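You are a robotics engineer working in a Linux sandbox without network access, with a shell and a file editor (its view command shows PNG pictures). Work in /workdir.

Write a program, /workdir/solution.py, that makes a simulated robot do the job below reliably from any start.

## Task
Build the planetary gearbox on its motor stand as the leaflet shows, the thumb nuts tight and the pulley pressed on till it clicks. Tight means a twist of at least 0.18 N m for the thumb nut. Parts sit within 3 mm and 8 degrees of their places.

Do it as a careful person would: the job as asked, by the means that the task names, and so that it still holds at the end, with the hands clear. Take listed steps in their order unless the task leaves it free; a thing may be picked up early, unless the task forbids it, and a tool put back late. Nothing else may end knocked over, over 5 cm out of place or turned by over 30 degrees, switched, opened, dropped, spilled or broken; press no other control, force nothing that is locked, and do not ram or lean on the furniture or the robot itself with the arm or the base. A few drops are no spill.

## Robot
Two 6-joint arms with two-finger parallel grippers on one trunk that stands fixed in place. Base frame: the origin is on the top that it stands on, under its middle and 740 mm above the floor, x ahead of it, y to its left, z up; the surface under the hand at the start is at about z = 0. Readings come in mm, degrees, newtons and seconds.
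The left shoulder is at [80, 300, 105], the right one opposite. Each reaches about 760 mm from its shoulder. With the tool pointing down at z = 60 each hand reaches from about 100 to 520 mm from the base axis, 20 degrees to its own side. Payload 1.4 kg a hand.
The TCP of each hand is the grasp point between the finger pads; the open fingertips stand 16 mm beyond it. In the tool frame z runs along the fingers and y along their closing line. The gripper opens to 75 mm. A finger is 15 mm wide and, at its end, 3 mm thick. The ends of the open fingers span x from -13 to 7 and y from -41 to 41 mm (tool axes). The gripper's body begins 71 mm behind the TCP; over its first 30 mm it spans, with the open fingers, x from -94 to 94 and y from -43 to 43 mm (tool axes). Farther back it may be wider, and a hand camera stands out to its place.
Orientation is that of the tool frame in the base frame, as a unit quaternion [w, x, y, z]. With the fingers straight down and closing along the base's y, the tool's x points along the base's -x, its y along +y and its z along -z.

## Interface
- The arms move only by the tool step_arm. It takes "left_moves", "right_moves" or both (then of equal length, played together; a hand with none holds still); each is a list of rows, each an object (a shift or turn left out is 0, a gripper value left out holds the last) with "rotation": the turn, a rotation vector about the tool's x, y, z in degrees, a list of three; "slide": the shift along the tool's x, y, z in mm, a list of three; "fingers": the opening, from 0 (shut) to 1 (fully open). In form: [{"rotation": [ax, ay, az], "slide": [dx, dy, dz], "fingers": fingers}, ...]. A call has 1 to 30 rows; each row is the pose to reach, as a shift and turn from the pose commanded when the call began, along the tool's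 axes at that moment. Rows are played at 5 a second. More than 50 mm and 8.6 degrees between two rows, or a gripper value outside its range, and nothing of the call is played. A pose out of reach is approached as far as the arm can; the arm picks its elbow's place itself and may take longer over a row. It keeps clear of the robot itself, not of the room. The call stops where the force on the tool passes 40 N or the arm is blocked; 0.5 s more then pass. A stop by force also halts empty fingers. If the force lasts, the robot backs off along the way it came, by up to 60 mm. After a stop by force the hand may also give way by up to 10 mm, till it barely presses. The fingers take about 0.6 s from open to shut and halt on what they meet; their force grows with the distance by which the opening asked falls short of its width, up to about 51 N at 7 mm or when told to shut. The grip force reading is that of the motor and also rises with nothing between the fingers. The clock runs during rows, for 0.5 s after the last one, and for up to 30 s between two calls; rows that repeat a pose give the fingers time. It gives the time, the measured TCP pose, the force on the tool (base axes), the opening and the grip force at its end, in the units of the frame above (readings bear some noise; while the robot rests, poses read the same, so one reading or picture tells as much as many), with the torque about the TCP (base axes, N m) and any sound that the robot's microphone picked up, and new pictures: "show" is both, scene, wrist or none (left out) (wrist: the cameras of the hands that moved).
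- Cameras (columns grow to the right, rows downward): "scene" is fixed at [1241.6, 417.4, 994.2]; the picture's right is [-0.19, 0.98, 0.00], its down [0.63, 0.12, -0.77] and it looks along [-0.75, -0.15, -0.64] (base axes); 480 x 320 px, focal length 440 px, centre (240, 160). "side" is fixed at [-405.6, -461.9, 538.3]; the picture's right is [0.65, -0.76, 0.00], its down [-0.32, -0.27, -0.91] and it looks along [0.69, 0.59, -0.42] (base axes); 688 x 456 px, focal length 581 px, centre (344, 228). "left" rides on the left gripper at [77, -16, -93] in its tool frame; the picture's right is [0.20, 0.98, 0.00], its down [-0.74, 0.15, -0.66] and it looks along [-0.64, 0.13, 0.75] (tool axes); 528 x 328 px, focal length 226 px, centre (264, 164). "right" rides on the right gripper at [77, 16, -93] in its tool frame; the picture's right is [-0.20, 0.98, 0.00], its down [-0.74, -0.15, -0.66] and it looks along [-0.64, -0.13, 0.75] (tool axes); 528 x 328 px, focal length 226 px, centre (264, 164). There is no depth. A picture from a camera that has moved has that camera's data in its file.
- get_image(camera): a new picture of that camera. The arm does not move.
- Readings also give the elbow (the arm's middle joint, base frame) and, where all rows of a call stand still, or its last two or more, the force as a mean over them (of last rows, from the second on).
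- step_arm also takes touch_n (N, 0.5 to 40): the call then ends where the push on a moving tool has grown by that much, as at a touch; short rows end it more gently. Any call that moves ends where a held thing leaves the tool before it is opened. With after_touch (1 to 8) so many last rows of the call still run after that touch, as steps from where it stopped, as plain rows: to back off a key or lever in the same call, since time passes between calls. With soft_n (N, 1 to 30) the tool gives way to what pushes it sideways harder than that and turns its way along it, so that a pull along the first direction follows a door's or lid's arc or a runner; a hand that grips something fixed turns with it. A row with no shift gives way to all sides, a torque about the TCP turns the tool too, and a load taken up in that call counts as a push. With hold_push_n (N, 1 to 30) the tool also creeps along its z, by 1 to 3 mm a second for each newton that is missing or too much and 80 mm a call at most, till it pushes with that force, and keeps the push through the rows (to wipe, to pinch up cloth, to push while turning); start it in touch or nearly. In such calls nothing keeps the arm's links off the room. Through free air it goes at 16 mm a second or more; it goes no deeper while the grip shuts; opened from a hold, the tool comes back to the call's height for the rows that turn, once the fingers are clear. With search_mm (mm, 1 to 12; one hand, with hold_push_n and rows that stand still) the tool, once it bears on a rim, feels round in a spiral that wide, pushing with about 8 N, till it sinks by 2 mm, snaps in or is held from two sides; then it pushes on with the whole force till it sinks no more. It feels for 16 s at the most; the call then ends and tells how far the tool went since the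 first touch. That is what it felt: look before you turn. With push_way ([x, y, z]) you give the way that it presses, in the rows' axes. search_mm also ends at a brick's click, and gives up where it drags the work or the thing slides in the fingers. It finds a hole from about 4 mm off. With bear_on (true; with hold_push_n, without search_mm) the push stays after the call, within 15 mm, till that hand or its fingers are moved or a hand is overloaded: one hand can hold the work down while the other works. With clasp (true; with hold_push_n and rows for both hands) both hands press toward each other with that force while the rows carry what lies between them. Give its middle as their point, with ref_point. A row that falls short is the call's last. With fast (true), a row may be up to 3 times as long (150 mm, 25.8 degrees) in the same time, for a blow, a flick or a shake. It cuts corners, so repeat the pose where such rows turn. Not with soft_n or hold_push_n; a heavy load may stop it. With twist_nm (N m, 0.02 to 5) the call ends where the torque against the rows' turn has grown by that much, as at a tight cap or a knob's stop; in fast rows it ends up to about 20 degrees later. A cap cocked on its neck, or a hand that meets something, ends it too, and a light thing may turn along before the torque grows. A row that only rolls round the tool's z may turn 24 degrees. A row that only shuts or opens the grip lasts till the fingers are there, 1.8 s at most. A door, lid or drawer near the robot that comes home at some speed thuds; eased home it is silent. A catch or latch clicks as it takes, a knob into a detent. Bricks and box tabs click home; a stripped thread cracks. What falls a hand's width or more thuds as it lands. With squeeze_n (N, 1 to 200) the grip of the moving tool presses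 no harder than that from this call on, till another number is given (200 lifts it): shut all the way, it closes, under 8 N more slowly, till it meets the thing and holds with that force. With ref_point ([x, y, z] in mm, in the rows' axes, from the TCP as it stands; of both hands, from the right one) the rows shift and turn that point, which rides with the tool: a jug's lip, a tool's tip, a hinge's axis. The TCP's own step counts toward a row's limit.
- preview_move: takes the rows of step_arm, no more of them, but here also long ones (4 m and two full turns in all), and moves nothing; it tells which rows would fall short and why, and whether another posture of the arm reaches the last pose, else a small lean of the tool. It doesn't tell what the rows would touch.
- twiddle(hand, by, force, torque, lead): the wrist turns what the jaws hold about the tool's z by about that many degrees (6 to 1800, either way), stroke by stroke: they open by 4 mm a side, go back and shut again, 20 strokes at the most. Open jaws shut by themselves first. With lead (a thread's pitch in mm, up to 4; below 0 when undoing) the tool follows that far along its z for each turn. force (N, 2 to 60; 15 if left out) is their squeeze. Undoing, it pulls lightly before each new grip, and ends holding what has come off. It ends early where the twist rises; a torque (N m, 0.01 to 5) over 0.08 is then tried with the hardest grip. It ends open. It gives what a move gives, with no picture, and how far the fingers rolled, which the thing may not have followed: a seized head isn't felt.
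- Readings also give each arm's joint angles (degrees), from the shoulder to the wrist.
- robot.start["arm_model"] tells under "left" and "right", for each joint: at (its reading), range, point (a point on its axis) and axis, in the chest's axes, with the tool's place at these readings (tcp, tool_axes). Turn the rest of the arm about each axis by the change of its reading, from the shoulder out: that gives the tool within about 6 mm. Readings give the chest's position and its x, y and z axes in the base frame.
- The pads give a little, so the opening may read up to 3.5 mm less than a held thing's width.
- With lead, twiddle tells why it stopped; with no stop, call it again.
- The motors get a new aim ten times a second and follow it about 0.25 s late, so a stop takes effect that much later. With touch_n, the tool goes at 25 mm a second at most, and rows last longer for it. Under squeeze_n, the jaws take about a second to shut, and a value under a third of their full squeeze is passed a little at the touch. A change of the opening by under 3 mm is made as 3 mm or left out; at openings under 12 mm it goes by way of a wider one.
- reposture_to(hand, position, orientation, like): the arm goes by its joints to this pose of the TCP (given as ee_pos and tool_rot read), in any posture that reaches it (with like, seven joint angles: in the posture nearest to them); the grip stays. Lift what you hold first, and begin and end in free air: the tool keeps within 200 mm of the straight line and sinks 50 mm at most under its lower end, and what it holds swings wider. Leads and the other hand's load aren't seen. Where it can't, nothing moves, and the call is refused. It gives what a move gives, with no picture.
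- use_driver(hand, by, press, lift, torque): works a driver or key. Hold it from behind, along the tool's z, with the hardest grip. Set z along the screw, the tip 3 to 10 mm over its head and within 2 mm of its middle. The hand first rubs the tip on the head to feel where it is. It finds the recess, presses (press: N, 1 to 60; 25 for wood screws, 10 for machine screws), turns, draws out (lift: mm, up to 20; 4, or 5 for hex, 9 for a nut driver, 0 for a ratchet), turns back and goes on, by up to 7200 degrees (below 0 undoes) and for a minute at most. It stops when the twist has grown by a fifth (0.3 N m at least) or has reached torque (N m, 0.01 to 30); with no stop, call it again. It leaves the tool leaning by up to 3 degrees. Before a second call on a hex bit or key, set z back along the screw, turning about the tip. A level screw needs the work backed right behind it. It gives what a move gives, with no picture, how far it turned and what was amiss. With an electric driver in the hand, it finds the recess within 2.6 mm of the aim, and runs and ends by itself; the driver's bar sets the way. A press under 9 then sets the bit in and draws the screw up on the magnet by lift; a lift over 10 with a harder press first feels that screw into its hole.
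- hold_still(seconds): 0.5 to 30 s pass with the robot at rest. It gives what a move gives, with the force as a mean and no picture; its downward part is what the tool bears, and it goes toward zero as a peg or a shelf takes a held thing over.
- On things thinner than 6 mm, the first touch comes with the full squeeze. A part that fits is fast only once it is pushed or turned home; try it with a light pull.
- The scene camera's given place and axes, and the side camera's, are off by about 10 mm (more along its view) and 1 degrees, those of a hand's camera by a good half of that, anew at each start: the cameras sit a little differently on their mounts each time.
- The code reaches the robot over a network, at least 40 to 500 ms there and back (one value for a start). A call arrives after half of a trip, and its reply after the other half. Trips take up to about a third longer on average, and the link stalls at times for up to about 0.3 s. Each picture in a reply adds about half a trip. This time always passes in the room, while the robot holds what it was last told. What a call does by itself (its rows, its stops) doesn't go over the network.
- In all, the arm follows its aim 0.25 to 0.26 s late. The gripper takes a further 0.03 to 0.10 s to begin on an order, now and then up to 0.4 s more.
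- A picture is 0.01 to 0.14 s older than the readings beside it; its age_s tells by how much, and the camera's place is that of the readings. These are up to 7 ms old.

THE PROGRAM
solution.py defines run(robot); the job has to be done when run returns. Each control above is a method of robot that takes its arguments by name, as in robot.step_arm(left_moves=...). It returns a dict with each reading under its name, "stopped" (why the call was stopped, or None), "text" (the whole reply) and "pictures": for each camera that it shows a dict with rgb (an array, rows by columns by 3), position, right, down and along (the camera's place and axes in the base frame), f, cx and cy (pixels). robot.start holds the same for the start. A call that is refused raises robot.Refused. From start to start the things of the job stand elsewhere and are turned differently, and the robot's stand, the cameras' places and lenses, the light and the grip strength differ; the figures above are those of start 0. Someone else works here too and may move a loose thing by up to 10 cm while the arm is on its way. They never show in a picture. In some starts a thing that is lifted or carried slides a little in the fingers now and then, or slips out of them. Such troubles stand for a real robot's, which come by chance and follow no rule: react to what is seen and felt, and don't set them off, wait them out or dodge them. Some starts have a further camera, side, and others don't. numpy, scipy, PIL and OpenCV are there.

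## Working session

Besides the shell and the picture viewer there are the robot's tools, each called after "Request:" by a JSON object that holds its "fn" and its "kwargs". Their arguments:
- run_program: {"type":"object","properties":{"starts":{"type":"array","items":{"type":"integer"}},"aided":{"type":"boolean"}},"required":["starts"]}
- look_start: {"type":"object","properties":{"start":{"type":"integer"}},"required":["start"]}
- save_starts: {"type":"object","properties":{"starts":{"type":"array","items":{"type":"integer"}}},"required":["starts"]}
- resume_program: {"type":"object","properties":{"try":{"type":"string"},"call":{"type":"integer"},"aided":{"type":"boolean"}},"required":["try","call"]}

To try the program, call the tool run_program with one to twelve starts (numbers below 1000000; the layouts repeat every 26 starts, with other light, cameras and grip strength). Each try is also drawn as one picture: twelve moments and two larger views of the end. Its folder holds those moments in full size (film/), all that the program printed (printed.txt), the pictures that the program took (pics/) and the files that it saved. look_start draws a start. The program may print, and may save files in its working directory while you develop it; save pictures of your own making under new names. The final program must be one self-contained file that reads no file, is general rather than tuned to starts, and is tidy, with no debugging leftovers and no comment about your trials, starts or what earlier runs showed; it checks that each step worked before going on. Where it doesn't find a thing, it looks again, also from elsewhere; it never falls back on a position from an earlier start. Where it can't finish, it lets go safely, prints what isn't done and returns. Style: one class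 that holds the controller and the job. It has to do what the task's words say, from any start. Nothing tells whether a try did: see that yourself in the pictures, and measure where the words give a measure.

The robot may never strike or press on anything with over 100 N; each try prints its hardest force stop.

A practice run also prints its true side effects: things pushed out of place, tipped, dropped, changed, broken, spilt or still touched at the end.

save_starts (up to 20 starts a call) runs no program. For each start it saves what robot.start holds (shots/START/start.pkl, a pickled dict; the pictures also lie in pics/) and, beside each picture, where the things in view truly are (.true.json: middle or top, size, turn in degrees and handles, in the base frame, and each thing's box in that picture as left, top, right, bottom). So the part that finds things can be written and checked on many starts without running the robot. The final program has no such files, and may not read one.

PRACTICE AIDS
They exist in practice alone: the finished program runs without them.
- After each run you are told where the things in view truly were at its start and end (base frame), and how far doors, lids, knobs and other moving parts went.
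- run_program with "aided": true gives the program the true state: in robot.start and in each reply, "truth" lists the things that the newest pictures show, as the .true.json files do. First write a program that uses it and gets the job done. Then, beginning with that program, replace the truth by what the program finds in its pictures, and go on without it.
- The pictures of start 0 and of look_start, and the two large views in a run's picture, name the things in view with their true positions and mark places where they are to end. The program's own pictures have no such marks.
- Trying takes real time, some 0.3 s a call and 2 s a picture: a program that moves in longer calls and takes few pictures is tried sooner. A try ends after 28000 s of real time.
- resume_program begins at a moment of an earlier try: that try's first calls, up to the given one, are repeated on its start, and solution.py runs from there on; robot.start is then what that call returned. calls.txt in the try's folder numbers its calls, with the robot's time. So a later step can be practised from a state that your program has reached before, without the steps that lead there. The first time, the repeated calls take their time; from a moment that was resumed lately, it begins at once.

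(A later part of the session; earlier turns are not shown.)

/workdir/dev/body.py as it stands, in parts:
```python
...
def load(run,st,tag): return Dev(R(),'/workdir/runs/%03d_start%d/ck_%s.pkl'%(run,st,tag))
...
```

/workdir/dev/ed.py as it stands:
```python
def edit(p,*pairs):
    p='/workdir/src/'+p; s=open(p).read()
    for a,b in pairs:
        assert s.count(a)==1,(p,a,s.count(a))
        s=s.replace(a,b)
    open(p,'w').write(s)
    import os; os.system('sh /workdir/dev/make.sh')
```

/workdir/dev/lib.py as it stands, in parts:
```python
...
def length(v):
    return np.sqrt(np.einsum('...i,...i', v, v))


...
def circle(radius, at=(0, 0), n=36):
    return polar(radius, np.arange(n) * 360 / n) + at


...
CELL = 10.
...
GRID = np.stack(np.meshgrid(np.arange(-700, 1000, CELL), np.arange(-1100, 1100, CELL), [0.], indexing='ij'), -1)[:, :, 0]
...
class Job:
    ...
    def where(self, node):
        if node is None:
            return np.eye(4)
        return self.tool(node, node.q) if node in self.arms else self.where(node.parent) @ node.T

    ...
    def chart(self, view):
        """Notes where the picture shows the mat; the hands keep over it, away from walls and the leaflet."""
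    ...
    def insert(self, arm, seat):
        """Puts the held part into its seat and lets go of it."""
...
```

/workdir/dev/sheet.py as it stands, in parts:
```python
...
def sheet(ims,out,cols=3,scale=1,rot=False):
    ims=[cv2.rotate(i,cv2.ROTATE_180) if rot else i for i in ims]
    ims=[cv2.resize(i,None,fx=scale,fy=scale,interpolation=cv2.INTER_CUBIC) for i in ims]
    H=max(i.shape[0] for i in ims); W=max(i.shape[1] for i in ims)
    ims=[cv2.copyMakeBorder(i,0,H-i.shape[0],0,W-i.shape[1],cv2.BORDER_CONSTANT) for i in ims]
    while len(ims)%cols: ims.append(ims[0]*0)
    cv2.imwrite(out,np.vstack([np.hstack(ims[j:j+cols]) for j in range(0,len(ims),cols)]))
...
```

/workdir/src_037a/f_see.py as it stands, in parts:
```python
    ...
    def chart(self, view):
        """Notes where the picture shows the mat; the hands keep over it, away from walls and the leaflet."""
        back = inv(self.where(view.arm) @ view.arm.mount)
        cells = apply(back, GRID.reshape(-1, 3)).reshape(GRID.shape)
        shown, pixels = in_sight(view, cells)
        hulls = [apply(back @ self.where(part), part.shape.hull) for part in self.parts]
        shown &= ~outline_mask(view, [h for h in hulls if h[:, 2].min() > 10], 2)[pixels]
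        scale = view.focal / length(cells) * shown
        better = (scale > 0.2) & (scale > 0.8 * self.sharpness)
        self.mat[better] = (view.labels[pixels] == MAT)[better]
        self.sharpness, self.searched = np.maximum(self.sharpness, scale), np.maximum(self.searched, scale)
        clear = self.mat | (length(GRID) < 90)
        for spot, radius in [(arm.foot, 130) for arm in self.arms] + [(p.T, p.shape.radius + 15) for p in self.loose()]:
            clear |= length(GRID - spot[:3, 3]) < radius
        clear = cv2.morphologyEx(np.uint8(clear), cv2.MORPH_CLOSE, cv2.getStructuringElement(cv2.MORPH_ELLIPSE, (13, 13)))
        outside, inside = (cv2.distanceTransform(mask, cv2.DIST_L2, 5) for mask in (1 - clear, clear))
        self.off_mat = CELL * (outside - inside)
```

Request:
{"fn": "run_program", "kwargs": {"starts": [23,14,6,24,3,8,4,7,16,22,18,12], "aided": true}}

```text
start 23: the program ran to its end; ended at 148 s after 61 calls; force stops 0; side effects: none; picture: runs/037_start23/film.png
truly, at the start (base frame, mm): gearbox motor stand middle [362.0, 30.0, 61.0], turned -28.0 degrees; planet carrier middle [671.0, 55.0, 12.0], turned -79.0 degrees; sun gear middle [-32.0, -100.0, 7.0], turned -176.0 degrees; planet gear middle [314.0, -119.0, 7.0], turned -166.0 degrees; planet gear middle [297.0, -182.0, 7.0], turned -171.0 degrees; planet gear middle [211.0, 103.0, 7.0], turned 89.0 degrees; ring gear middle [528.0, -73.0, 12.0], turned -180.0 degrees; geared carrier plate middle [639.0, 273.0, 12.0], turned 169.0 degrees; planet carrier middle [756.0, -46.0, 12.0], turned 96.0 degrees; planet gear middle [149.0, 187.0, 7.0], turned 67.0 degrees; planet gear middle [184.0, 17.0, 7.0], turned 175.0 degrees; planet gear middle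 [251.0, 221.0, 7.0], turned -21.0 degrees; ring gear middle [541.0, 67.0, 12.0], turned -180.0 degrees; output plate middle [384.0, 195.0, 18.0], turned 151.0 degrees; gearbox cover middle [192.0, -83.0, 7.0], turned -178.0 degrees; ball bearing middle [-97.0, -8.0, 5.0], turned -51.0 degrees
truly, at the end (base frame, mm): gearbox motor stand middle [362.0, 30.0, 61.0], turned -28.0 degrees; planet carrier middle [622.0, 138.0, 12.0], turned -84.0 degrees; sun gear middle [-32.0, -100.0, 7.0], turned -176.0 degrees; planet gear middle [314.0, -119.0, 7.0], turned -166.0 degrees; planet gear middle [297.0, -182.0, 7.0], turned -171.0 degrees; planet gear middle [211.0, 103.0, 7.0], turned 89.0 degrees; ring gear middle [528.0, -73.0, 12.0], turned -180.0 degrees; geared carrier plate middle [639.0, 273.0, 12.0], turned 169.0 degrees; planet carrier middle [662.0, -77.0, 12.0], turned 97.0 degrees; planet gear middle [149.0, 187.0, 7.0], turned 67.0 degrees; planet gear middle [184.0, 17.0, 7.0], turned 175.0 degrees; planet gear middle [251.0, 221.0, 7.0], turned -21.0 degrees; ring gear middle [541.0, 67.0, 12.0], turned -180.0 degrees; output plate middle [384.0, 195.0, 18.0], turned 151.0 degrees; gearbox cover middle [192.0, -83.0, 7.0], turned -178.0 degrees; ball bearing middle [-97.0, -8.0, 5.0], turned -51.0 degrees
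20 bear(-104,-4)[8 -] carr(665,58)[6 -1] carr(751,-58)[8 -1] cove(179,-83)[6 -1] gear(643,268)[4 -0] nut(-110,128) nut(154,108) nut(36,-78) outp(387,189)[4 -0] plan(144,188)[4 -] plan(178,17)[5 -] plan(206,103)[5 -] plan(247,220)[3 -] plan(289,-183)[8 -] plan(306,-120)[7 -] pull(71,83) ring(515,-75)[7 -0] ring(529,64)[6 -1] stan(365,23)[6 -0] sun(-40,-96)[9 -]
== survey call 43 t=95 real 67 cpu 15
spent 14 missing {}
RAKE carrier [751.38 -58.79] 732.2142770757735
rake: the carrier is not where it was seen.
to [751.38 -58.79   0.  ]
20 bear(-104,-4)[8 -] carr(659,-86)[4 1] carr(665,58)[6 -0] cove(179,-83)[6 -1] gear(644,268)[4 -0] nut(-110,128) nut(154,108) nut(36,-78) outp(387,189)[4 -0] plan(144,187)[4 -] plan(178,17)[5 -] plan(206,103)[5 -] plan(247,220)[3 -] plan(289,-183)[8 -] plan(306,-120)[8 -] pull(71,83) ring(515,-75)[6 -0] ring(529,64)[5 -1] stan(365,23)[6 -0] sun(-40,-96)[9 -]
[('planet carrier', [662.0, -77.0, 12.0], 0)]
RAKE carrier [665.91  58.23] 652.3973053969871
to [620. 160.   0.]
20 bear(-104,-4)[8 -] carr(615,142)[6 0] carr(658,-85)[4 1] cove(178,-83)[7 -1] gear(642,269)[4 -0] nut(-111,128) nut(154,108) nut(35,-79) outp(386,190)[4 -0] plan(143,187)[5 -] plan(178,17)[6 -] plan(205,103)[6 -] plan(246,221)[4 -] plan(288,-183)[8 -] plan(306,-120)[8 -] pull(71,82) ring(515,-74)[7 -0] ring(529,65)[6 -0] stan(365,23)[6 -0] sun(-40,-97)[9 -]
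[('planet carrier', [622.0, 138.0, 12.0], 0), ('ring gear', [541.0, 67.0, 12.0], 0)]

start 14: the program ran to its end; ended at 104 s after 45 calls; force stops 0; side effects: none; picture: runs/037_start14/film.png
truly, at the start (base frame, mm): gearbox motor stand middle [395.0, 227.0, 61.0], turned 166.0 degrees; planet carrier middle [382.0, 539.0, 12.0], turned 97.0 degrees; sun gear middle [644.0, 35.0, 7.0], turned 141.0 degrees; planet gear middle [375.0, -245.0, 7.0], turned 90.0 degrees; planet gear middle [83.0, -83.0, 7.0], turned -68.0 degrees; planet gear middle [216.0, 171.0, 7.0], turned 134.0 degrees; ring gear middle [430.0, 401.0, 12.0], turned -87.0 degrees; geared carrier plate middle [216.0, 255.0, 12.0], turned -112.0 degrees; planet carrier middle [481.0, 534.0, 12.0], turned -25.0 degrees; planet gear middle [116.0, 142.0, 7.0], turned 156.0 degrees; planet gear middle [267.0, -36.0, 7.0], turned 104.0 degrees; planet gear middle [574.0, -23.0, 7.0], turned -12.0 degrees; ring gear middle [283.0, 391.0, 12.0], turned -90.0 degrees; output plate middle [141.0, 428.0, 18.0], turned 125.0 degrees; gearbox cover middle [343.0, 65.0, 7.0], turned -85.0 degrees; ball bearing middle [163.0, -43.0, 5.0], turned 82.0 degrees
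truly, at the end (base frame, mm): gearbox motor stand middle [395.0, 227.0, 61.0], turned 166.0 degrees; planet carrier middle [382.0, 539.0, 12.0], turned 97.0 degrees; sun gear middle [611.0, 54.0, 7.0], turned 142.0 degrees; planet gear middle [375.0, -245.0, 7.0], turned 90.0 degrees; planet gear middle [83.0, -83.0, 7.0], turned -68.0 degrees; planet gear middle [216.0, 171.0, 7.0], turned 134.0 degrees; ring gear middle [430.0, 401.0, 12.0], turned -87.0 degrees; geared carrier plate middle [216.0, 255.0, 12.0], turned -112.0 degrees; planet carrier middle [481.0, 534.0, 12.0], turned -25.0 degrees; planet gear middle [116.0, 142.0, 7.0], turned 156.0 degrees; planet gear middle [267.0, -36.0, 7.0], turned 104.0 degrees; planet gear middle [574.0, -23.0, 7.0], turned -12.0 degrees; ring gear middle [283.0, 391.0, 12.0], turned -90.0 degrees; output plate middle [141.0, 428.0, 18.0], turned 125.0 degrees; gearbox cover middle [343.0, 65.0, 7.0], turned -85.0 degrees; ball bearing middle [163.0, -43.0, 5.0], turned 82.0 degrees
20 bear(163,-42)[0 -] carr(379,534)[4 1] carr(470,541)[5 0] cove(343,60)[2 0] gear(216,263)[3 0] nut(226,-166) nut(424,-123) nut(463,-203) outp(141,423)[4 1] plan(114,142)[1 -] plan(215,172)[2 -] plan(267,-34)[1 -] plan(376,-242)[3 -] plan(573,-19)[4 1] plan(83,-84)[2 -] pull(464,-303) ring(280,387)[4 0] ring(427,397)[5 0] stan(383,232)[3 1] sun(642,39)[4 -]
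== survey call 32 t=69 real 47 cpu 12
spent 10 missing {}
RAKE sun [642.87  39.21] 638.643289443524
to [590.  70.   0.]
20 bear(155,-42)[7 -] carr(367,536)[16 1] carr(458,543)[17 0] cove(334,62)[10 1] gear(206,264)[12 1] nut(219,-165) nut(417,-120) nut(456,-201) outp(130,424)[15 1] plan(105,142)[10 -] plan(205,173)[10 -] plan(259,-33)[8 -] plan(370,-239)[7 -] plan(564,-16)[11 1] plan(76,-84)[7 -] pull(458,-300) ring(269,388)[14 1] ring(416,400)[15 1] stan(374,234)[12 1] sun(600,60)[13 1]
[('sun gear', [611.0, 54.0, 7.0], 0), ('planet gear', [574.0, -23.0, 7.0], 0)]

start 6: the program ran to its end; ended at 141 s after 58 calls; force stops 0; side effects: none; picture: runs/037_start6/film.png
truly, at the start (base frame, mm): gearbox motor stand middle [305.0, 167.0, 61.0], turned -40.0 degrees; planet carrier middle [727.0, 402.0, 12.0], turned 87.0 degrees; sun gear middle [170.0, -72.0, 7.0], turned 46.0 degrees; planet gear middle [79.0, -117.0, 7.0], turned -6.0 degrees; planet gear middle [-5.0, 213.0, 7.0], turned -37.0 degrees; planet gear middle [156.0, 88.0, 7.0], turned -30.0 degrees; ring gear middle [603.0, 216.0, 12.0], turned 38.0 degrees; geared carrier plate middle [353.0, 321.0, 12.0], turned 147.0 degrees; planet carrier middle [551.0, 556.0, 12.0], turned 78.0 degrees; planet gear middle [389.0, 90.0, 7.0], turned -118.0 degrees; planet gear middle [127.0, -15.0, 7.0], turned -42.0 degrees; planet gear middle [220.0, 234.0, 7.0], turned -74.0 degrees; ring gear middle [453.0, 262.0, 12.0], turned -134.0 degrees; output plate middle [475.0, 456.0, 18.0], turned 52.0 degrees; gearbox cover middle [317.0, -112.0, 7.0], turned 17.0 degrees; ball bearing middle [190.0, -300.0, 5.0], turned -103.0 degrees
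truly, at the end (base frame, mm): gearbox motor stand middle [305.0, 167.0, 61.0], turned -40.0 degrees; planet carrier middle [639.0, 407.0, 12.0], turned 92.0 degrees; sun gear middle [170.0, -72.0, 7.0], turned 46.0 degrees; planet gear middle [79.0, -117.0, 7.0], turned -6.0 degrees; planet gear middle [-5.0, 213.0, 7.0], turned -37.0 degrees; planet gear middle [156.0, 88.0, 7.0], turned -30.0 degrees; ring gear middle [603.0, 216.0, 12.0], turned 38.0 degrees; geared carrier plate middle [353.0, 321.0, 12.0], turned 147.0 degrees; planet carrier middle [551.0, 556.0, 12.0], turned 78.0 degrees; planet gear middle [389.0, 90.0, 7.0], turned -118.0 degrees; planet gear middle [127.0, -15.0, 7.0], turned -42.0 degrees; planet gear middle [220.0, 234.0, 7.0], turned -74.0 degrees; ring gear middle [453.0, 262.0, 12.0], turned -134.0 degrees; output plate middle [475.0, 456.0, 18.0], turned 52.0 degrees; gearbox cover middle [317.0, -112.0, 7.0], turned 17.0 degrees; ball bearing middle [190.0, -300.0, 5.0], turned -103.0 degrees
20 bear(185,-306)[8 -] carr(543,546)[6 -0] carr(720,391)[6 -0] cove(317,-113)[7 -0] gear(353,313)[7 -0] nut(-99,-224) nut(167,-144) nut(79,85) outp(464,447)[7 -0] plan(-12,208)[8 -] plan(121,-19)[7 -] plan(150,84)[7 -] plan(213,230)[7 -] plan(383,85)[7 -] plan(73,-122)[8 -] pull(-121,-105) ring(441,254)[7 -0] ring(601,217)[8 0] stan(306,156)[8 1] sun(164,-76)[7 -]
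== survey call 45 t=106 real 78 cpu 14
spent 14 missing {}
RAKE carrier [720.86 391.99] 667.1500866589184
to [620. 400.   0.]
20 bear(185,-306)[8 -] carr(543,546)[6 -0] carr(633,394)[8 -0] cove(317,-114)[7 -0] gear(352,313)[7 -0] nut(-99,-224) nut(167,-144) nut(78,85) outp(464,447)[7 -0] plan(-12,208)[9 -] plan(121,-19)[7 -] plan(150,83)[7 -] plan(213,230)[8 -] plan(382,85)[8 -] plan(72,-122)[8 -] pull(-121,-105) ring(441,254)[8 -0] ring(600,216)[8 0] stan(306,156)[8 1] sun(164,-76)[7 -]
[('planet carrier', [639.0, 407.0, 12.0], 0)]

start 24: the program ran to its end; ended at 123 s after 52 calls; force stops 0; side effects: none; picture: runs/037_start24/film.png
truly, at the start (base frame, mm): gearbox motor stand middle [412.0, 86.0, 61.0], turned -89.0 degrees; planet carrier middle [215.0, 380.0, 12.0], turned -63.0 degrees; sun gear middle [152.0, -40.0, 7.0], turned 17.0 degrees; planet gear middle [130.0, -181.0, 7.0], turned -35.0 degrees; planet gear middle [244.0, -96.0, 7.0], turned 63.0 degrees; planet gear middle [331.0, -34.0, 7.0], turned 95.0 degrees; ring gear middle [473.0, 240.0, 12.0], turned 93.0 degrees; geared carrier plate middle [212.0, 506.0, 12.0], turned -146.0 degrees; planet carrier middle [342.0, 406.0, 12.0], turned -106.0 degrees; planet gear middle [575.0, 80.0, 7.0], turned -108.0 degrees; planet gear middle [94.0, -116.0, 7.0], turned -159.0 degrees; planet gear middle [272.0, -246.0, 7.0], turned -14.0 degrees; ring gear middle [243.0, 222.0, 12.0], turned 128.0 degrees; output plate middle [470.0, 457.0, 18.0], turned 68.0 degrees; gearbox cover middle [539.0, -204.0, 7.0], turned 72.0 degrees; ball bearing middle [597.0, -6.0, 5.0], turned -21.0 degrees
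truly, at the end (base frame, mm): gearbox motor stand middle [412.0, 86.0, 61.0], turned -89.0 degrees; planet carrier middle [215.0, 380.0, 12.0], turned -63.0 degrees; sun gear middle [152.0, -40.0, 7.0], turned 17.0 degrees; planet gear middle [130.0, -181.0, 7.0], turned -35.0 degrees; planet gear middle [244.0, -96.0, 7.0], turned 63.0 degrees; planet gear middle [331.0, -34.0, 7.0], turned 95.0 degrees; ring gear middle [473.0, 240.0, 12.0], turned 93.0 degrees; geared carrier plate middle [212.0, 506.0, 12.0], turned -146.0 degrees; planet carrier middle [342.0, 406.0, 12.0], turned -106.0 degrees; planet gear middle [575.0, 80.0, 7.0], turned -108.0 degrees; planet gear middle [94.0, -116.0, 7.0], turned -159.0 degrees; planet gear middle [272.0, -246.0, 7.0], turned -14.0 degrees; ring gear middle [243.0, 222.0, 12.0], turned 128.0 degrees; output plate middle [470.0, 457.0, 18.0], turned 68.0 degrees; gearbox cover middle [539.0, -204.0, 7.0], turned 72.0 degrees; ball bearing middle [563.0, -23.0, 5.0], turned -20.0 degrees
20 bear(604,-2)[8 -] carr(216,388)[5 1] carr(349,415)[6 1] cove(550,-195)[10 0] gear(222,511)[4 0] nut(259,-343) nut(275,26) nut(398,-364) outp(471,453)[5 1] plan(101,-117)[8 -] plan(138,-182)[8 -] plan(252,-95)[8 -] plan(280,-244)[9 -] plan(338,-32)[8 -] plan(582,83)[8 0] pull(372,-290) ring(245,228)[6 -0] ring(478,249)[7 -0] stan(419,77)[8 1] sun(159,-39)[8 -]
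== survey call 39 t=90 real 61 cpu 12
spent 12 missing {}
RAKE bearing [604.44  -2.18] 620.4322186261047
to [560. -20.   0.]
20 bear(567,-19)[6 -] carr(213,388)[3 1] carr(346,415)[4 1] cove(547,-194)[7 -0] gear(219,512)[2 0] nut(256,-343) nut(272,26) nut(395,-363) outp(469,453)[4 1] plan(135,-182)[6 -] plan(249,-95)[5 -] plan(277,-244)[6 -] plan(335,-32)[5 -] plan(579,83)[6 0] plan(99,-117)[5 -] pull(369,-290) ring(242,228)[4 -0] ring(476,249)[4 -0] stan(417,78)[5 1] sun(157,-39)[5 -]
[('planet gear', [575.0, 80.0, 7.0], 0), ('ball bearing', [563.0, -23.0, 5.0], 0)]

start 3: the program ran to its end; ended at 68 s after 27 calls; force stops 0; side effects: none; picture: runs/037_start3/film.png
truly, at the start (base frame, mm): gearbox motor stand middle [202.0, -173.0, 61.0], turned -38.0 degrees; planet carrier middle [543.0, -396.0, 12.0], turned -35.0 degrees; sun gear middle [343.0, 16.0, 7.0], turned 12.0 degrees; planet gear middle [222.0, -73.0, 7.0], turned 23.0 degrees; planet gear middle [406.0, -134.0, 7.0], turned -60.0 degrees; planet gear middle [-30.0, 224.0, 7.0], turned 73.0 degrees; ring gear middle [322.0, -388.0, 12.0], turned 130.0 degrees; geared carrier plate middle [641.0, -348.0, 12.0], turned -4.0 degrees; planet carrier middle [595.0, -489.0, 12.0], turned -162.0 degrees; planet gear middle [-88.0, -72.0, 7.0], turned 138.0 degrees; planet gear middle [-9.0, 116.0, 7.0], turned -2.0 degrees; planet gear middle [262.0, -11.0, 7.0], turned 95.0 degrees; ring gear middle [478.0, -213.0, 12.0], turned 142.0 degrees; output plate middle [429.0, -485.0, 18.0], turned 167.0 degrees; gearbox cover middle [99.0, -119.0, 7.0], turned -138.0 degrees; ball bearing middle [226.0, 204.0, 5.0], turned 165.0 degrees
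truly, at the end (base frame, mm): gearbox motor stand middle [202.0, -173.0, 61.0], turned -38.0 degrees; planet carrier middle [543.0, -396.0, 12.0], turned -35.0 degrees; sun gear middle [343.0, 16.0, 7.0], turned 12.0 degrees; planet gear middle [222.0, -73.0, 7.0], turned 23.0 degrees; planet gear middle [406.0, -134.0, 7.0], turned -60.0 degrees; planet gear middle [-30.0, 224.0, 7.0], turned 73.0 degrees; ring gear middle [322.0, -388.0, 12.0], turned 130.0 degrees; geared carrier plate middle [641.0, -348.0, 12.0], turned -4.0 degrees; planet carrier middle [595.0, -489.0, 12.0], turned -162.0 degrees; planet gear middle [-88.0, -72.0, 7.0], turned 138.0 degrees; planet gear middle [-9.0, 116.0, 7.0], turned -2.0 degrees; planet gear middle [262.0, -11.0, 7.0], turned 95.0 degrees; ring gear middle [478.0, -213.0, 12.0], turned 142.0 degrees; output plate middle [429.0, -485.0, 18.0], turned 167.0 degrees; gearbox cover middle [99.0, -119.0, 7.0], turned -138.0 degrees; ball bearing middle [226.0, 204.0, 5.0], turned 165.0 degrees
20 bear(228,201)[3 -] carr(540,-393)[4 -] carr(606,-489)[5 0] cove(96,-125)[3 1] gear(636,-349)[3 1] nut(-27,-145) nut(-79,61) nut(283,110) outp(440,-489)[5 0] plan(-29,223)[1 -] plan(-7,114)[3 -] plan(-86,-74)[3 -] plan(224,-74)[3 -] plan(264,-12)[3 -] plan(408,-135)[3 -] pull(130,28) ring(320,-384)[3 1] ring(475,-210)[3 -0] stan(213,-181)[4 0] sun(345,14)[2 -]
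== survey call 25 t=63 real 45 cpu 13
spent 7 missing {}

start 8: the program ran to its end; ended at 75 s after 30 calls; force stops 0; side effects: none; picture: runs/037_start8/film.png
truly, at the start (base frame, mm): gearbox motor stand middle [226.0, -12.0, 61.0], turned -19.0 degrees; planet carrier middle [550.0, -21.0, 12.0], turned 6.0 degrees; sun gear middle [30.0, 163.0, 7.0], turned 150.0 degrees; planet gear middle [-30.0, -293.0, 7.0], turned -41.0 degrees; planet gear middle [235.0, -137.0, 7.0], turned -82.0 degrees; planet gear middle [-92.0, -36.0, 7.0], turned -86.0 degrees; ring gear middle [398.0, -140.0, 12.0], turned 170.0 degrees; geared carrier plate middle [386.0, 175.0, 12.0], turned 44.0 degrees; planet carrier middle [651.0, -20.0, 12.0], turned -145.0 degrees; planet gear middle [140.0, 146.0, 7.0], turned 10.0 degrees; planet gear middle [-167.0, -20.0, 7.0], turned -83.0 degrees; planet gear middle [-266.0, -114.0, 7.0], turned 76.0 degrees; ring gear middle [391.0, 17.0, 12.0], turned -180.0 degrees; output plate middle [546.0, 196.0, 18.0], turned 126.0 degrees; gearbox cover middle [-32.0, -151.0, 7.0], turned -160.0 degrees; ball bearing middle [92.0, -120.0, 5.0], turned -148.0 degrees
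truly, at the end (base frame, mm): gearbox motor stand middle [226.0, -12.0, 61.0], turned -19.0 degrees; planet carrier middle [550.0, -21.0, 12.0], turned 6.0 degrees; sun gear middle [30.0, 163.0, 7.0], turned 150.0 degrees; planet gear middle [-30.0, -293.0, 7.0], turned -41.0 degrees; planet gear middle [235.0, -137.0, 7.0], turned -82.0 degrees; planet gear middle [-92.0, -36.0, 7.0], turned -86.0 degrees; ring gear middle [398.0, -140.0, 12.0], turned 170.0 degrees; geared carrier plate middle [386.0, 175.0, 12.0], turned 44.0 degrees; planet carrier middle [651.0, -20.0, 12.0], turned -145.0 degrees; planet gear middle [140.0, 146.0, 7.0], turned 10.0 degrees; planet gear middle [-167.0, -20.0, 7.0], turned -83.0 degrees; planet gear middle [-266.0, -114.0, 7.0], turned 76.0 degrees; ring gear middle [391.0, 17.0, 12.0], turned -180.0 degrees; output plate middle [546.0, 196.0, 18.0], turned 126.0 degrees; gearbox cover middle [-32.0, -151.0, 7.0], turned -160.0 degrees; ball bearing middle [92.0, -120.0, 5.0], turned -148.0 degrees
20 bear(89,-122)[3 -] carr(540,-20)[3 0] carr(655,-13)[3 0] cove(-40,-156)[4 -0] gear(376,170)[4 0] nut(-201,72) nut(107,33) nut(115,-225) outp(546,191)[5 0] plan(-170,-24)[5 -] plan(-271,-118)[7 -] plan(-31,-297)[5 -] plan(-95,-39)[5 -] plan(135,144)[5 -] plan(233,-138)[2 -] pull(-241,-208) ring(381,17)[3 0] ring(389,-138)[2 1] stan(232,-17)[4 1] sun(25,160)[5 -]
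== survey call 28 t=69 real 48 cpu 10
spent 9 missing {}

start 4: the program ran to its end; ended at 89 s after 40 calls; force stops 0; side effects: none; picture: runs/037_start4/film.png
truly, at the start (base frame, mm): gearbox motor stand middle [251.0, 210.0, 61.0], turned 40.0 degrees; planet carrier middle [412.0, 671.0, 12.0], turned 51.0 degrees; sun gear middle [358.0, -307.0, 7.0], turned -28.0 degrees; planet gear middle [397.0, -142.0, 7.0], turned 147.0 degrees; planet gear middle [265.0, 60.0, 7.0], turned 4.0 degrees; planet gear middle [499.0, -141.0, 7.0], turned -55.0 degrees; ring gear middle [439.0, 205.0, 12.0], turned -165.0 degrees; geared carrier plate middle [389.0, 544.0, 12.0], turned -6.0 degrees; planet carrier middle [319.0, 375.0, 12.0], turned 31.0 degrees; planet gear middle [63.0, 87.0, 7.0], turned -85.0 degrees; planet gear middle [305.0, -232.0, 7.0], turned -131.0 degrees; planet gear middle [164.0, -260.0, 7.0], turned -61.0 degrees; ring gear middle [170.0, 407.0, 12.0], turned -90.0 degrees; output plate middle [271.0, 600.0, 18.0], turned -138.0 degrees; gearbox cover middle [457.0, -23.0, 7.0], turned -6.0 degrees; ball bearing middle [345.0, 51.0, 5.0], turned -62.0 degrees
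truly, at the end (base frame, mm): gearbox motor stand middle [251.0, 210.0, 61.0], turned 40.0 degrees; planet carrier middle [412.0, 671.0, 12.0], turned 51.0 degrees; sun gear middle [358.0, -307.0, 7.0], turned -28.0 degrees; planet gear middle [397.0, -142.0, 7.0], turned 147.0 degrees; planet gear middle [265.0, 60.0, 7.0], turned 4.0 degrees; planet gear middle [499.0, -141.0, 7.0], turned -55.0 degrees; ring gear middle [439.0, 205.0, 12.0], turned -165.0 degrees; geared carrier plate middle [389.0, 544.0, 12.0], turned -6.0 degrees; planet carrier middle [319.0, 375.0, 12.0], turned 31.0 degrees; planet gear middle [63.0, 87.0, 7.0], turned -85.0 degrees; planet gear middle [305.0, -232.0, 7.0], turned -131.0 degrees; planet gear middle [164.0, -260.0, 7.0], turned -61.0 degrees; ring gear middle [170.0, 407.0, 12.0], turned -90.0 degrees; output plate middle [271.0, 600.0, 18.0], turned -138.0 degrees; gearbox cover middle [457.0, -23.0, 7.0], turned -6.0 degrees; ball bearing middle [345.0, 51.0, 5.0], turned -62.0 degrees
20 bear(342,55)[5 -] carr(308,376)[7 1] carr(400,672)[10 0] cove(460,-18)[6 0] gear(376,550)[8 0] nut(121,-119) nut(272,-123) nut(298,-32) outp(270,612)[9 -0] plan(162,-261)[2 -] plan(261,63)[5 -] plan(303,-228)[4 -] plan(395,-138)[4 -] plan(497,-136)[5 -] plan(59,88)[4 -] pull(565,-148) ring(164,404)[7 -] ring(428,208)[6 1] stan(256,221)[5 1] sun(357,-303)[3 1]
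== survey call 38 t=83 real 60 cpu 13
spent 13 missing {}

start 7: the program ran to its end; ended at 137 s after 68 calls; force stops 0; side effects: none; picture: runs/037_start7/film.png
truly, at the start (base frame, mm): gearbox motor stand middle [439.0, 138.0, 61.0], turned -172.0 degrees; planet carrier middle [148.0, 398.0, 12.0], turned 59.0 degrees; sun gear middle [478.0, -360.0, 7.0], turned -115.0 degrees; planet gear middle [229.0, -189.0, 7.0], turned 40.0 degrees; planet gear middle [290.0, 105.0, 7.0], turned -155.0 degrees; planet gear middle [251.0, -400.0, 7.0], turned 86.0 degrees; ring gear middle [429.0, 336.0, 12.0], turned -93.0 degrees; geared carrier plate middle [140.0, 524.0, 12.0], turned 108.0 degrees; planet carrier middle [350.0, 461.0, 12.0], turned 89.0 degrees; planet gear middle [208.0, 110.0, 7.0], turned -177.0 degrees; planet gear middle [284.0, -300.0, 7.0], turned -21.0 degrees; planet gear middle [415.0, -129.0, 7.0], turned -114.0 degrees; ring gear middle [291.0, 276.0, 12.0], turned -90.0 degrees; output plate middle [454.0, 472.0, 18.0], turned -106.0 degrees; gearbox cover middle [543.0, -43.0, 7.0], turned -40.0 degrees; ball bearing middle [153.0, 5.0, 5.0], turned -28.0 degrees
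truly, at the end (base frame, mm): gearbox motor stand middle [439.0, 138.0, 61.0], turned -172.0 degrees; planet carrier middle [148.0, 398.0, 12.0], turned 59.0 degrees; sun gear middle [478.0, -360.0, 7.0], turned -115.0 degrees; planet gear middle [229.0, -189.0, 7.0], turned 40.0 degrees; planet gear middle [290.0, 105.0, 7.0], turned -155.0 degrees; planet gear middle [251.0, -400.0, 7.0], turned 86.0 degrees; ring gear middle [429.0, 336.0, 12.0], turned -93.0 degrees; geared carrier plate middle [140.0, 524.0, 12.0], turned 108.0 degrees; planet carrier middle [350.0, 461.0, 12.0], turned 89.0 degrees; planet gear middle [208.0, 110.0, 7.0], turned -177.0 degrees; planet gear middle [284.0, -300.0, 7.0], turned -21.0 degrees; planet gear middle [415.0, -129.0, 7.0], turned -114.0 degrees; ring gear middle [291.0, 276.0, 12.0], turned -90.0 degrees; output plate middle [454.0, 472.0, 18.0], turned -106.0 degrees; gearbox cover middle [543.0, -43.0, 7.0], turned -40.0 degrees; ball bearing middle [153.0, 5.0, 5.0], turned -28.0 degrees
19 bear(150,1)[4 -] carr(140,388)[5 0] carr(345,452)[4 -0] cove(545,-49)[3 -0] gear(137,515)[5 0] nut(232,-112) nut(326,-216) outp(452,478)[4 1] plan(204,107)[4 -] plan(226,-192)[4 -] plan(249,-403)[3 -] plan(282,-303)[4 -] plan(286,102)[4 -] plan(412,-131)[4 -] pull(118,-160) ring(287,267)[4 0] ring(425,328)[4 -0] stan(425,134)[3 -0] sun(476,-363)[3 -]
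== survey call 66 t=132 real 89 cpu 17
spent 24 missing {'nut': 1}

start 16: the program ran to its end; ended at 138 s after 59 calls; force stops 0; side effects: none; picture: runs/037_start16/film.png
truly, at the start (base frame, mm): gearbox motor stand middle [431.0, 133.0, 61.0], turned 160.0 degrees; planet carrier middle [454.0, 421.0, 12.0], turned 120.0 degrees; sun gear middle [324.0, -253.0, 7.0], turned 168.0 degrees; planet gear middle [347.0, -130.0, 7.0], turned -102.0 degrees; planet gear middle [516.0, -277.0, 7.0], turned 42.0 degrees; planet gear middle [123.0, -203.0, 7.0], turned -24.0 degrees; ring gear middle [431.0, 291.0, 12.0], turned -90.0 degrees; geared carrier plate middle [239.0, 422.0, 12.0], turned -60.0 degrees; planet carrier middle [354.0, 493.0, 12.0], turned -86.0 degrees; planet gear middle [505.0, -37.0, 7.0], turned 7.0 degrees; planet gear middle [250.0, -101.0, 7.0], turned 90.0 degrees; planet gear middle [261.0, 6.0, 7.0], turned 103.0 degrees; ring gear middle [206.0, 221.0, 12.0], turned 173.0 degrees; output plate middle [124.0, 410.0, 18.0], turned -82.0 degrees; gearbox cover middle [554.0, -154.0, 7.0], turned -178.0 degrees; ball bearing middle [348.0, 0.0, 5.0], turned 132.0 degrees
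truly, at the end (base frame, mm): gearbox motor stand middle [431.0, 133.0, 61.0], turned 160.0 degrees; planet carrier middle [454.0, 421.0, 12.0], turned 120.0 degrees; sun gear middle [324.0, -253.0, 7.0], turned 168.0 degrees; planet gear middle [347.0, -130.0, 7.0], turned -102.0 degrees; planet gear middle [516.0, -277.0, 7.0], turned 42.0 degrees; planet gear middle [123.0, -203.0, 7.0], turned -24.0 degrees; ring gear middle [431.0, 291.0, 12.0], turned -90.0 degrees; geared carrier plate middle [239.0, 422.0, 12.0], turned -60.0 degrees; planet carrier middle [354.0, 493.0, 12.0], turned -86.0 degrees; planet gear middle [505.0, -37.0, 7.0], turned 7.0 degrees; planet gear middle [250.0, -101.0, 7.0], turned 90.0 degrees; planet gear middle [261.0, 6.0, 7.0], turned 103.0 degrees; ring gear middle [206.0, 221.0, 12.0], turned 173.0 degrees; output plate middle [124.0, 410.0, 18.0], turned -82.0 degrees; gearbox cover middle [554.0, -154.0, 7.0], turned -178.0 degrees; ball bearing middle [348.0, 0.0, 5.0], turned 132.0 degrees
20 bear(344,-3)[4 -] carr(354,497)[3 -1] carr(457,411)[3 -1] cove(542,-158)[6 -0] gear(235,427)[1 -0] nut(283,-172) nut(368,-285) nut(374,-404) outp(122,419)[2 -] plan(118,-206)[6 -] plan(246,-102)[4 -] plan(258,4)[3 -] plan(343,-132)[5 -] plan(501,-40)[5 -] plan(510,-281)[7 -] pull(420,-151) ring(198,220)[2 -1] ring(430,281)[3 -0] stan(418,133)[3 0] sun(319,-255)[5 -]
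== survey call 57 t=132 real 89 cpu 16
spent 20 missing {}

start 22: the program ran to its end; ended at 107 s after 54 calls; force stops 0; side effects: none; picture: runs/037_start22/film.png
truly, at the start (base frame, mm): gearbox motor stand middle [322.0, 208.0, 61.0], turned 93.0 degrees; planet carrier middle [190.0, 333.0, 12.0], turned 164.0 degrees; sun gear middle [291.0, -166.0, 7.0], turned -144.0 degrees; planet gear middle [101.0, -159.0, 7.0], turned 136.0 degrees; planet gear middle [199.0, 187.0, 7.0], turned -97.0 degrees; planet gear middle [522.0, -191.0, 7.0], turned 177.0 degrees; ring gear middle [442.0, 380.0, 12.0], turned 88.0 degrees; geared carrier plate middle [475.0, 553.0, 12.0], turned -54.0 degrees; planet carrier middle [293.0, 619.0, 12.0], turned 117.0 degrees; planet gear middle [492.0, 148.0, 7.0], turned -106.0 degrees; planet gear middle [253.0, -333.0, 7.0], turned -161.0 degrees; planet gear middle [461.0, -293.0, 7.0], turned -149.0 degrees; ring gear middle [159.0, 479.0, 12.0], turned 172.0 degrees; output plate middle [165.0, 621.0, 18.0], turned 59.0 degrees; gearbox cover middle [408.0, -40.0, 7.0], turned 84.0 degrees; ball bearing middle [165.0, 101.0, 5.0], turned 2.0 degrees
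truly, at the end (base frame, mm): gearbox motor stand middle [322.0, 208.0, 61.0], turned 93.0 degrees; planet carrier middle [190.0, 333.0, 12.0], turned 164.0 degrees; sun gear middle [291.0, -166.0, 7.0], turned -144.0 degrees; planet gear middle [101.0, -159.0, 7.0], turned 136.0 degrees; planet gear middle [199.0, 187.0, 7.0], turned -97.0 degrees; planet gear middle [522.0, -191.0, 7.0], turned 177.0 degrees; ring gear middle [442.0, 380.0, 12.0], turned 88.0 degrees; geared carrier plate middle [475.0, 553.0, 12.0], turned -54.0 degrees; planet carrier middle [293.0, 619.0, 12.0], turned 117.0 degrees; planet gear middle [492.0, 148.0, 7.0], turned -106.0 degrees; planet gear middle [253.0, -333.0, 7.0], turned -161.0 degrees; planet gear middle [461.0, -293.0, 7.0], turned -149.0 degrees; ring gear middle [159.0, 479.0, 12.0], turned 172.0 degrees; output plate middle [165.0, 621.0, 18.0], turned 59.0 degrees; gearbox cover middle [408.0, -40.0, 7.0], turned 84.0 degrees; ball bearing middle [165.0, 101.0, 5.0], turned 2.0 degrees
16 carr(207,330)[11 -1] carr(308,611)[12 -0] cove(417,-35)[9 -1] gear(481,557)[12 -0] nut(273,40) nut(348,64) nut(492,260) outp(173,615)[12 0] plan(260,-334)[8 -] plan(468,-295)[8 -] plan(501,145)[10 0] plan(530,-194)[9 -] ring(163,479)[11 -1] ring(453,384)[11 -0] stan(330,217)[9 -0] sun(298,-167)[8 -]
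== survey call 52 t=100 real 72 cpu 13
spent 18 missing {'planet': 2, 'bearing': 1, 'pulley': 1}

start 18: the program ran to its end; ended at 76 s after 36 calls; force stops 0; side effects: none; picture: runs/037_start18/film.png
truly, at the start (base frame, mm): gearbox motor stand middle [392.0, 111.0, 61.0], turned -89.0 degrees; planet carrier middle [327.0, 350.0, 12.0], turned -86.0 degrees; sun gear middle [488.0, -241.0, 7.0], turned 165.0 degrees; planet gear middle [238.0, 112.0, 7.0], turned -41.0 degrees; planet gear middle [163.0, 83.0, 7.0], turned 142.0 degrees; planet gear middle [612.0, -201.0, 7.0], turned 66.0 degrees; ring gear middle [455.0, 279.0, 12.0], turned -2.0 degrees; geared carrier plate middle [241.0, 452.0, 12.0], turned 48.0 degrees; planet carrier middle [463.0, 413.0, 12.0], turned 135.0 degrees; planet gear middle [325.0, -261.0, 7.0], turned 77.0 degrees; planet gear middle [551.0, -158.0, 7.0], turned -27.0 degrees; planet gear middle [471.0, -369.0, 7.0], turned -87.0 degrees; ring gear middle [216.0, 230.0, 12.0], turned 178.0 degrees; output plate middle [403.0, 555.0, 18.0], turned -159.0 degrees; gearbox cover middle [504.0, -47.0, 7.0], turned 17.0 degrees; ball bearing middle [326.0, -70.0, 5.0], turned 155.0 degrees
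truly, at the end (base frame, mm): gearbox motor stand middle [392.0, 111.0, 61.0], turned -89.0 degrees; planet carrier middle [327.0, 350.0, 12.0], turned -86.0 degrees; sun gear middle [488.0, -241.0, 7.0], turned 165.0 degrees; planet gear middle [238.0, 112.0, 7.0], turned -41.0 degrees; planet gear middle [163.0, 83.0, 7.0], turned 142.0 degrees; planet gear middle [612.0, -201.0, 7.0], turned 66.0 degrees; ring gear middle [455.0, 279.0, 12.0], turned -2.0 degrees; geared carrier plate middle [241.0, 452.0, 12.0], turned 48.0 degrees; planet carrier middle [463.0, 413.0, 12.0], turned 135.0 degrees; planet gear middle [325.0, -261.0, 7.0], turned 77.0 degrees; planet gear middle [551.0, -158.0, 7.0], turned -27.0 degrees; planet gear middle [471.0, -369.0, 7.0], turned -87.0 degrees; ring gear middle [216.0, 230.0, 12.0], turned 178.0 degrees; output plate middle [403.0, 555.0, 18.0], turned -159.0 degrees; gearbox cover middle [504.0, -47.0, 7.0], turned 17.0 degrees; ball bearing middle [326.0, -70.0, 5.0], turned 155.0 degrees
20 bear(321,-70)[4 -] carr(316,356)[10 0] carr(458,408)[10 1] cove(504,-43)[6 0] gear(225,445)[11 1] nut(137,-8) nut(194,-158) nut(295,-204) outp(398,558)[11 1] plan(156,81)[6 -] plan(231,109)[7 -] plan(322,-261)[3 -] plan(469,-368)[2 -] plan(547,-156)[4 -] plan(608,-198)[4 -] pull(370,-160) ring(201,228)[9 0] ring(452,278)[9 1] stan(385,101)[6 0] sun(485,-240)[3 -]
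== survey call 34 t=72 real 50 cpu 12
spent 11 missing {}

start 12: the program ran to its end; ended at 62 s after 26 calls; force stops 0; side effects: none; picture: runs/037_start12/film.png
truly, at the start (base frame, mm): gearbox motor stand middle [323.0, 227.0, 61.0], turned 172.0 degrees; planet carrier middle [370.0, 748.0, 12.0], turned -161.0 degrees; sun gear middle [528.0, 56.0, 7.0], turned 91.0 degrees; planet gear middle [380.0, -67.0, 7.0], turned 76.0 degrees; planet gear middle [170.0, -183.0, 7.0], turned -50.0 degrees; planet gear middle [515.0, -149.0, 7.0], turned 168.0 degrees; ring gear middle [432.0, 438.0, 12.0], turned 89.0 degrees; geared carrier plate middle [137.0, 580.0, 12.0], turned -113.0 degrees; planet carrier middle [437.0, 608.0, 12.0], turned 119.0 degrees; planet gear middle [538.0, 124.0, 7.0], turned 70.0 degrees; planet gear middle [303.0, 96.0, 7.0], turned -21.0 degrees; planet gear middle [230.0, 56.0, 7.0], turned 3.0 degrees; ring gear middle [237.0, 422.0, 12.0], turned -172.0 degrees; output plate middle [289.0, 576.0, 18.0], turned 105.0 degrees; gearbox cover middle [416.0, 58.0, 7.0], turned -72.0 degrees; ball bearing middle [200.0, -40.0, 5.0], turned -66.0 degrees
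truly, at the end (base frame, mm): gearbox motor stand middle [323.0, 227.0, 61.0], turned 172.0 degrees; planet carrier middle [370.0, 748.0, 12.0], turned -161.0 degrees; sun gear middle [528.0, 56.0, 7.0], turned 91.0 degrees; planet gear middle [380.0, -67.0, 7.0], turned 76.0 degrees; planet gear middle [170.0, -183.0, 7.0], turned -50.0 degrees; planet gear middle [515.0, -149.0, 7.0], turned 168.0 degrees; ring gear middle [432.0, 438.0, 12.0], turned 89.0 degrees; geared carrier plate middle [137.0, 580.0, 12.0], turned -113.0 degrees; planet carrier middle [437.0, 608.0, 12.0], turned 119.0 degrees; planet gear middle [538.0, 124.0, 7.0], turned 70.0 degrees; planet gear middle [303.0, 96.0, 7.0], turned -21.0 degrees; planet gear middle [230.0, 56.0, 7.0], turned 3.0 degrees; ring gear middle [237.0, 422.0, 12.0], turned -172.0 degrees; output plate middle [289.0, 576.0, 18.0], turned 105.0 degrees; gearbox cover middle [416.0, 58.0, 7.0], turned -72.0 degrees; ball bearing middle [200.0, -40.0, 5.0], turned -66.0 degrees
20 bear(186,-44)[14 -] carr(361,747)[16 0] carr(424,598)[16 0] cove(403,48)[15 0] gear(124,584)[16 0] nut(348,-211) nut(381,-134) nut(546,-244) outp(275,565)[16 -0] plan(158,-187)[13 -] plan(216,51)[14 -] plan(288,91)[15 -] plan(366,-70)[14 -] plan(503,-152)[12 -] plan(522,120)[16 -] pull(226,-178) ring(215,416)[16 0] ring(415,440)[17 0] stan(298,224)[15 0] sun(512,52)[16 -]
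== survey call 24 t=57 real 41 cpu 12
spent 7 missing {}
```

```bash
cd /workdir; cat > dev/chartpic.py <<'E'
import sys; sys.path.insert(0,'/workdir/dev')
from body import *
def pic(j):
    im=np.zeros(j.mat.shape+(3,),np.uint8); im[...,1]=j.mat*110+(j.off_mat<0)*70; im[...,2]=np.clip(j.sharpness*200,0,255)*(~j.mat); im[...,0]=np.clip(j.sharpness*200,0,255)*j.mat
    im=cv2.resize(im,None,fx=3,fy=3,interpolation=cv2.INTER_NEAREST)
    def px(p): c=(np.array(p[:2])-GRID[0,0,:2])/CELL*3+1.5; return int(c[1]),int(c[0])
    for p in j.parts: cv2.circle(im,px(j.where(p)[:2,3]),int(p.shape.radius*.3),(255,255,255),1)
    for a in j.arms: cv2.circle(im,px(a.foot[:2,3]),12,(0,255,255),1); cv2.circle(im,px(j.where(a)[:2,3]),4,(0,255,255),-1)
    return im[::-1,::-1]
if __name__=='__main__':
    out=[]
    for a in sys.argv[1:]:
        r,s,t=a.split(':'); j=load(int(r),int(s),t); out.append(pic(j)); print(sorted((x[0][0],int(x[1]),int(x[2])) for x in j.spent))
    cv2.imwrite('/tmp/chart.png',np.hstack(out))
E
python3 dev/chartpic.py 37:22:survey 37:7:survey
```

```text
[('l', -100, -25), ('l', -80, -25), ('l', -80, 5), ('l', -60, -25), ('l', -60, 5), ('l', -40, -25), ('l', -40, 5), ('l', -40, 32), ('l', -20, -25), ('l', -20, 5), ('l', 0, -25), ('l', 0, 5), ('l', 20, 5), ('r', 0, 32), ('r', 20, 5), ('r', 20, 32), ('r', 40, 32), ('r', 40, 55)]
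[('l', -60, -25), ('l', -60, 5), ('l', -40, -25), ('l', -40, 5), ('l', -40, 32), ('l', -20, -25), ('l', 0, -25), ('l', 0, 5), ('l', 20, -25), ('l', 20, 5), ('l', 40, -25), ('l', 60, -25), ('l', 60, 32), ('l', 80, -25), ('l', 80, 5), ('l', 80, 32), ('l', 100, -25), ('r', -40, -25), ('r', 0, 32), ('r', 40, 32), ('r', 60, 32), ('r', 80, 5), ('r', 80, 32), ('r', 100, -25)]
```

View /tmp/chart.png

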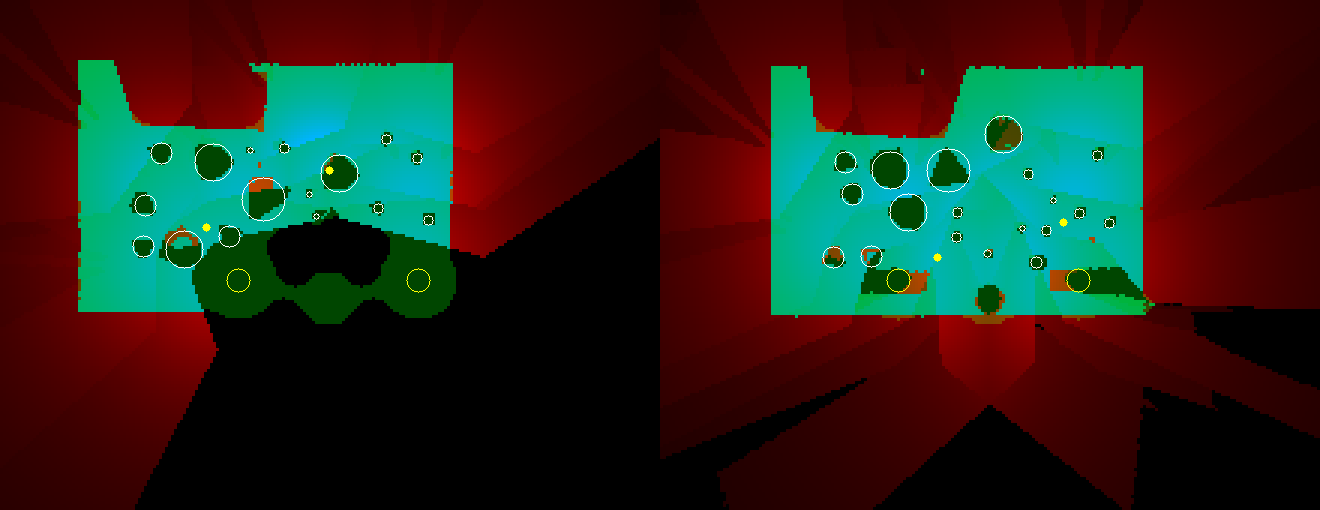

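```bash
cd /workdir; cat > /tmp/e.py <<'E'
import sys; sys.path.insert(0,'/workdir/dev')
from ed import edit
edit('f_see.py',("        clear = self.mat | (length(GRID) < 90)\n",
"        between_arms = (np.abs(GRID[..., :2] - (120, 0)) < (140, 300)).all(-1)\n        clear = self.mat | (length(GRID) < 90) | (between_arms & (self.sharpness == 0))\n"))
E
python3 /tmp/e.py; python3 - <<'E'
import sys; sys.path.insert(0,'/workdir/dev')
from body import *
j=load(37,7,'survey')
c=np.argwhere(~j.mat&(j.off_mat<-20)&(j.sharpness>0.3)); P=GRID[tuple(c.T)]
for p,cc in zip(P,c):
    if all(length(p-q.T[:3,3])>q.shape.radius+12 for q in j.parts) and min(length(p-a.foot[:3,3]) for a in j.arms)>110 and length(p)>70: print(p,j.sharpness[tuple(cc)].round(2))
E
ls runs/037_start7/look | wc -l; cat dev/sheet.py | head -20
```

```text
[-60. -40.   0.] 0.69
[-60.  40.   0.] 0.68
[ 190. -350.    0.] 0.86
[ 200. -350.    0.] 0.85
[ 200. -340.    0.] 0.86
[540. 150.   0.] 0.69
[560. 560.   0.] 0.77
[560. 570.   0.] 0.77
[570. 570.   0.] 0.75
30
import sys, cv2, numpy as np, glob
def sheet(ims,out,cols=3,scale=1,rot=False):
    ims=[cv2.rotate(i,cv2.ROTATE_180) if rot else i for i in ims]
    ims=[cv2.resize(i,None,fx=scale,fy=scale,interpolation=cv2.INTER_CUBIC) for i in ims]
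    H=max(i.shape[0] for i in ims); W=max(i.shape[1] for i in ims)
    ims=[cv2.copyMakeBorder(i,0,H-i.shape[0],0,W-i.shape[1],cv2.BORDER_CONSTANT) for i in ims]
    while len(ims)%cols: ims.append(ims[0]*0)
    cv2.imwrite(out,np.vstack([np.hstack(ims[j:j+cols]) for j in range(0,len(ims),cols)]))
if __name__=='__main__':
    out=sys.argv[1]; cols=int(sys.argv[2]); sc=float(sys.argv[3]); rot=int(sys.argv[4])
    sheet([cv2.imread(f) for f in sys.argv[5:]],out,cols,sc,rot)
```

```bash
cd /workdir; cat dev/replay.py; grep -n "get_image" runs/037_start7/calls.txt | head -40 | cut -c1-100 | tr '\n' ';'; python3 - <<'E'
import sys; sys.path.insert(0,'/workdir/dev')
import cv2,glob
from sheet import sheet
ims=[cv2.imread(f) for f in sorted(glob.glob('/workdir/runs/037_start7/look/*.jpg'))]
import json
sheet([ims[i] for i in (3,4,5)]+ims[6:15],'/tmp/s.png',4,0.45)
E
```

```text
import sys; sys.path.insert(0,'/workdir/dev')
from gamma import *
def show(j,run,st,n,width=None,verbose=True):
    """Looks at the picture of call n with the arm set to where it was."""
    d,side=picture(run,st,n)
    if d is None: return
    arm=j.arms[side=='right']; v=make_view(d); v.rgb=d['rgb']; read=v.told@inv(arm.told)
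    q=solve_joints(arm,read,j.first_guess(arm,read),arm.low-12,arm.high+5,rounds=40)[0]; j.set_reading(arm,read,q)
    if width: arm.width=width
    j.verbose=verbose; return arm,v,j.look(arm,v)
2:2 4.9 s get_image;4:4 8.6 s get_image;6:6 11.4 s get_image;8:8 15.1 s get_image;11:11 24.9 s get_image;14:14 32.2 s get_image;16:16 34.5 s get_image;18:18 37.4 s get_image;20:20 41.7 s get_image;22:22 44.2 s get_image;25:25 51.0 s get_image;28:28 60.3 s get_image;30:30 66.3 s get_image;32:32 69.8 s get_image;34:34 72.6 s get_image;37:37 77.6 s get_image;39:39 81.4 s get_image;42:42 87.5 s get_image;45:45 94.6 s get_image;47:47 97.4 s get_image;50:50 104.0 s get_image;53:53 110.4 s get_image;55:55 113.3 s get_image;58:58 120.9 s get_image;60:60 123.7 s get_image;62:62 126.2 s get_image;64:64 128.8 s get_image;66:66 132.4 s get_image;
```

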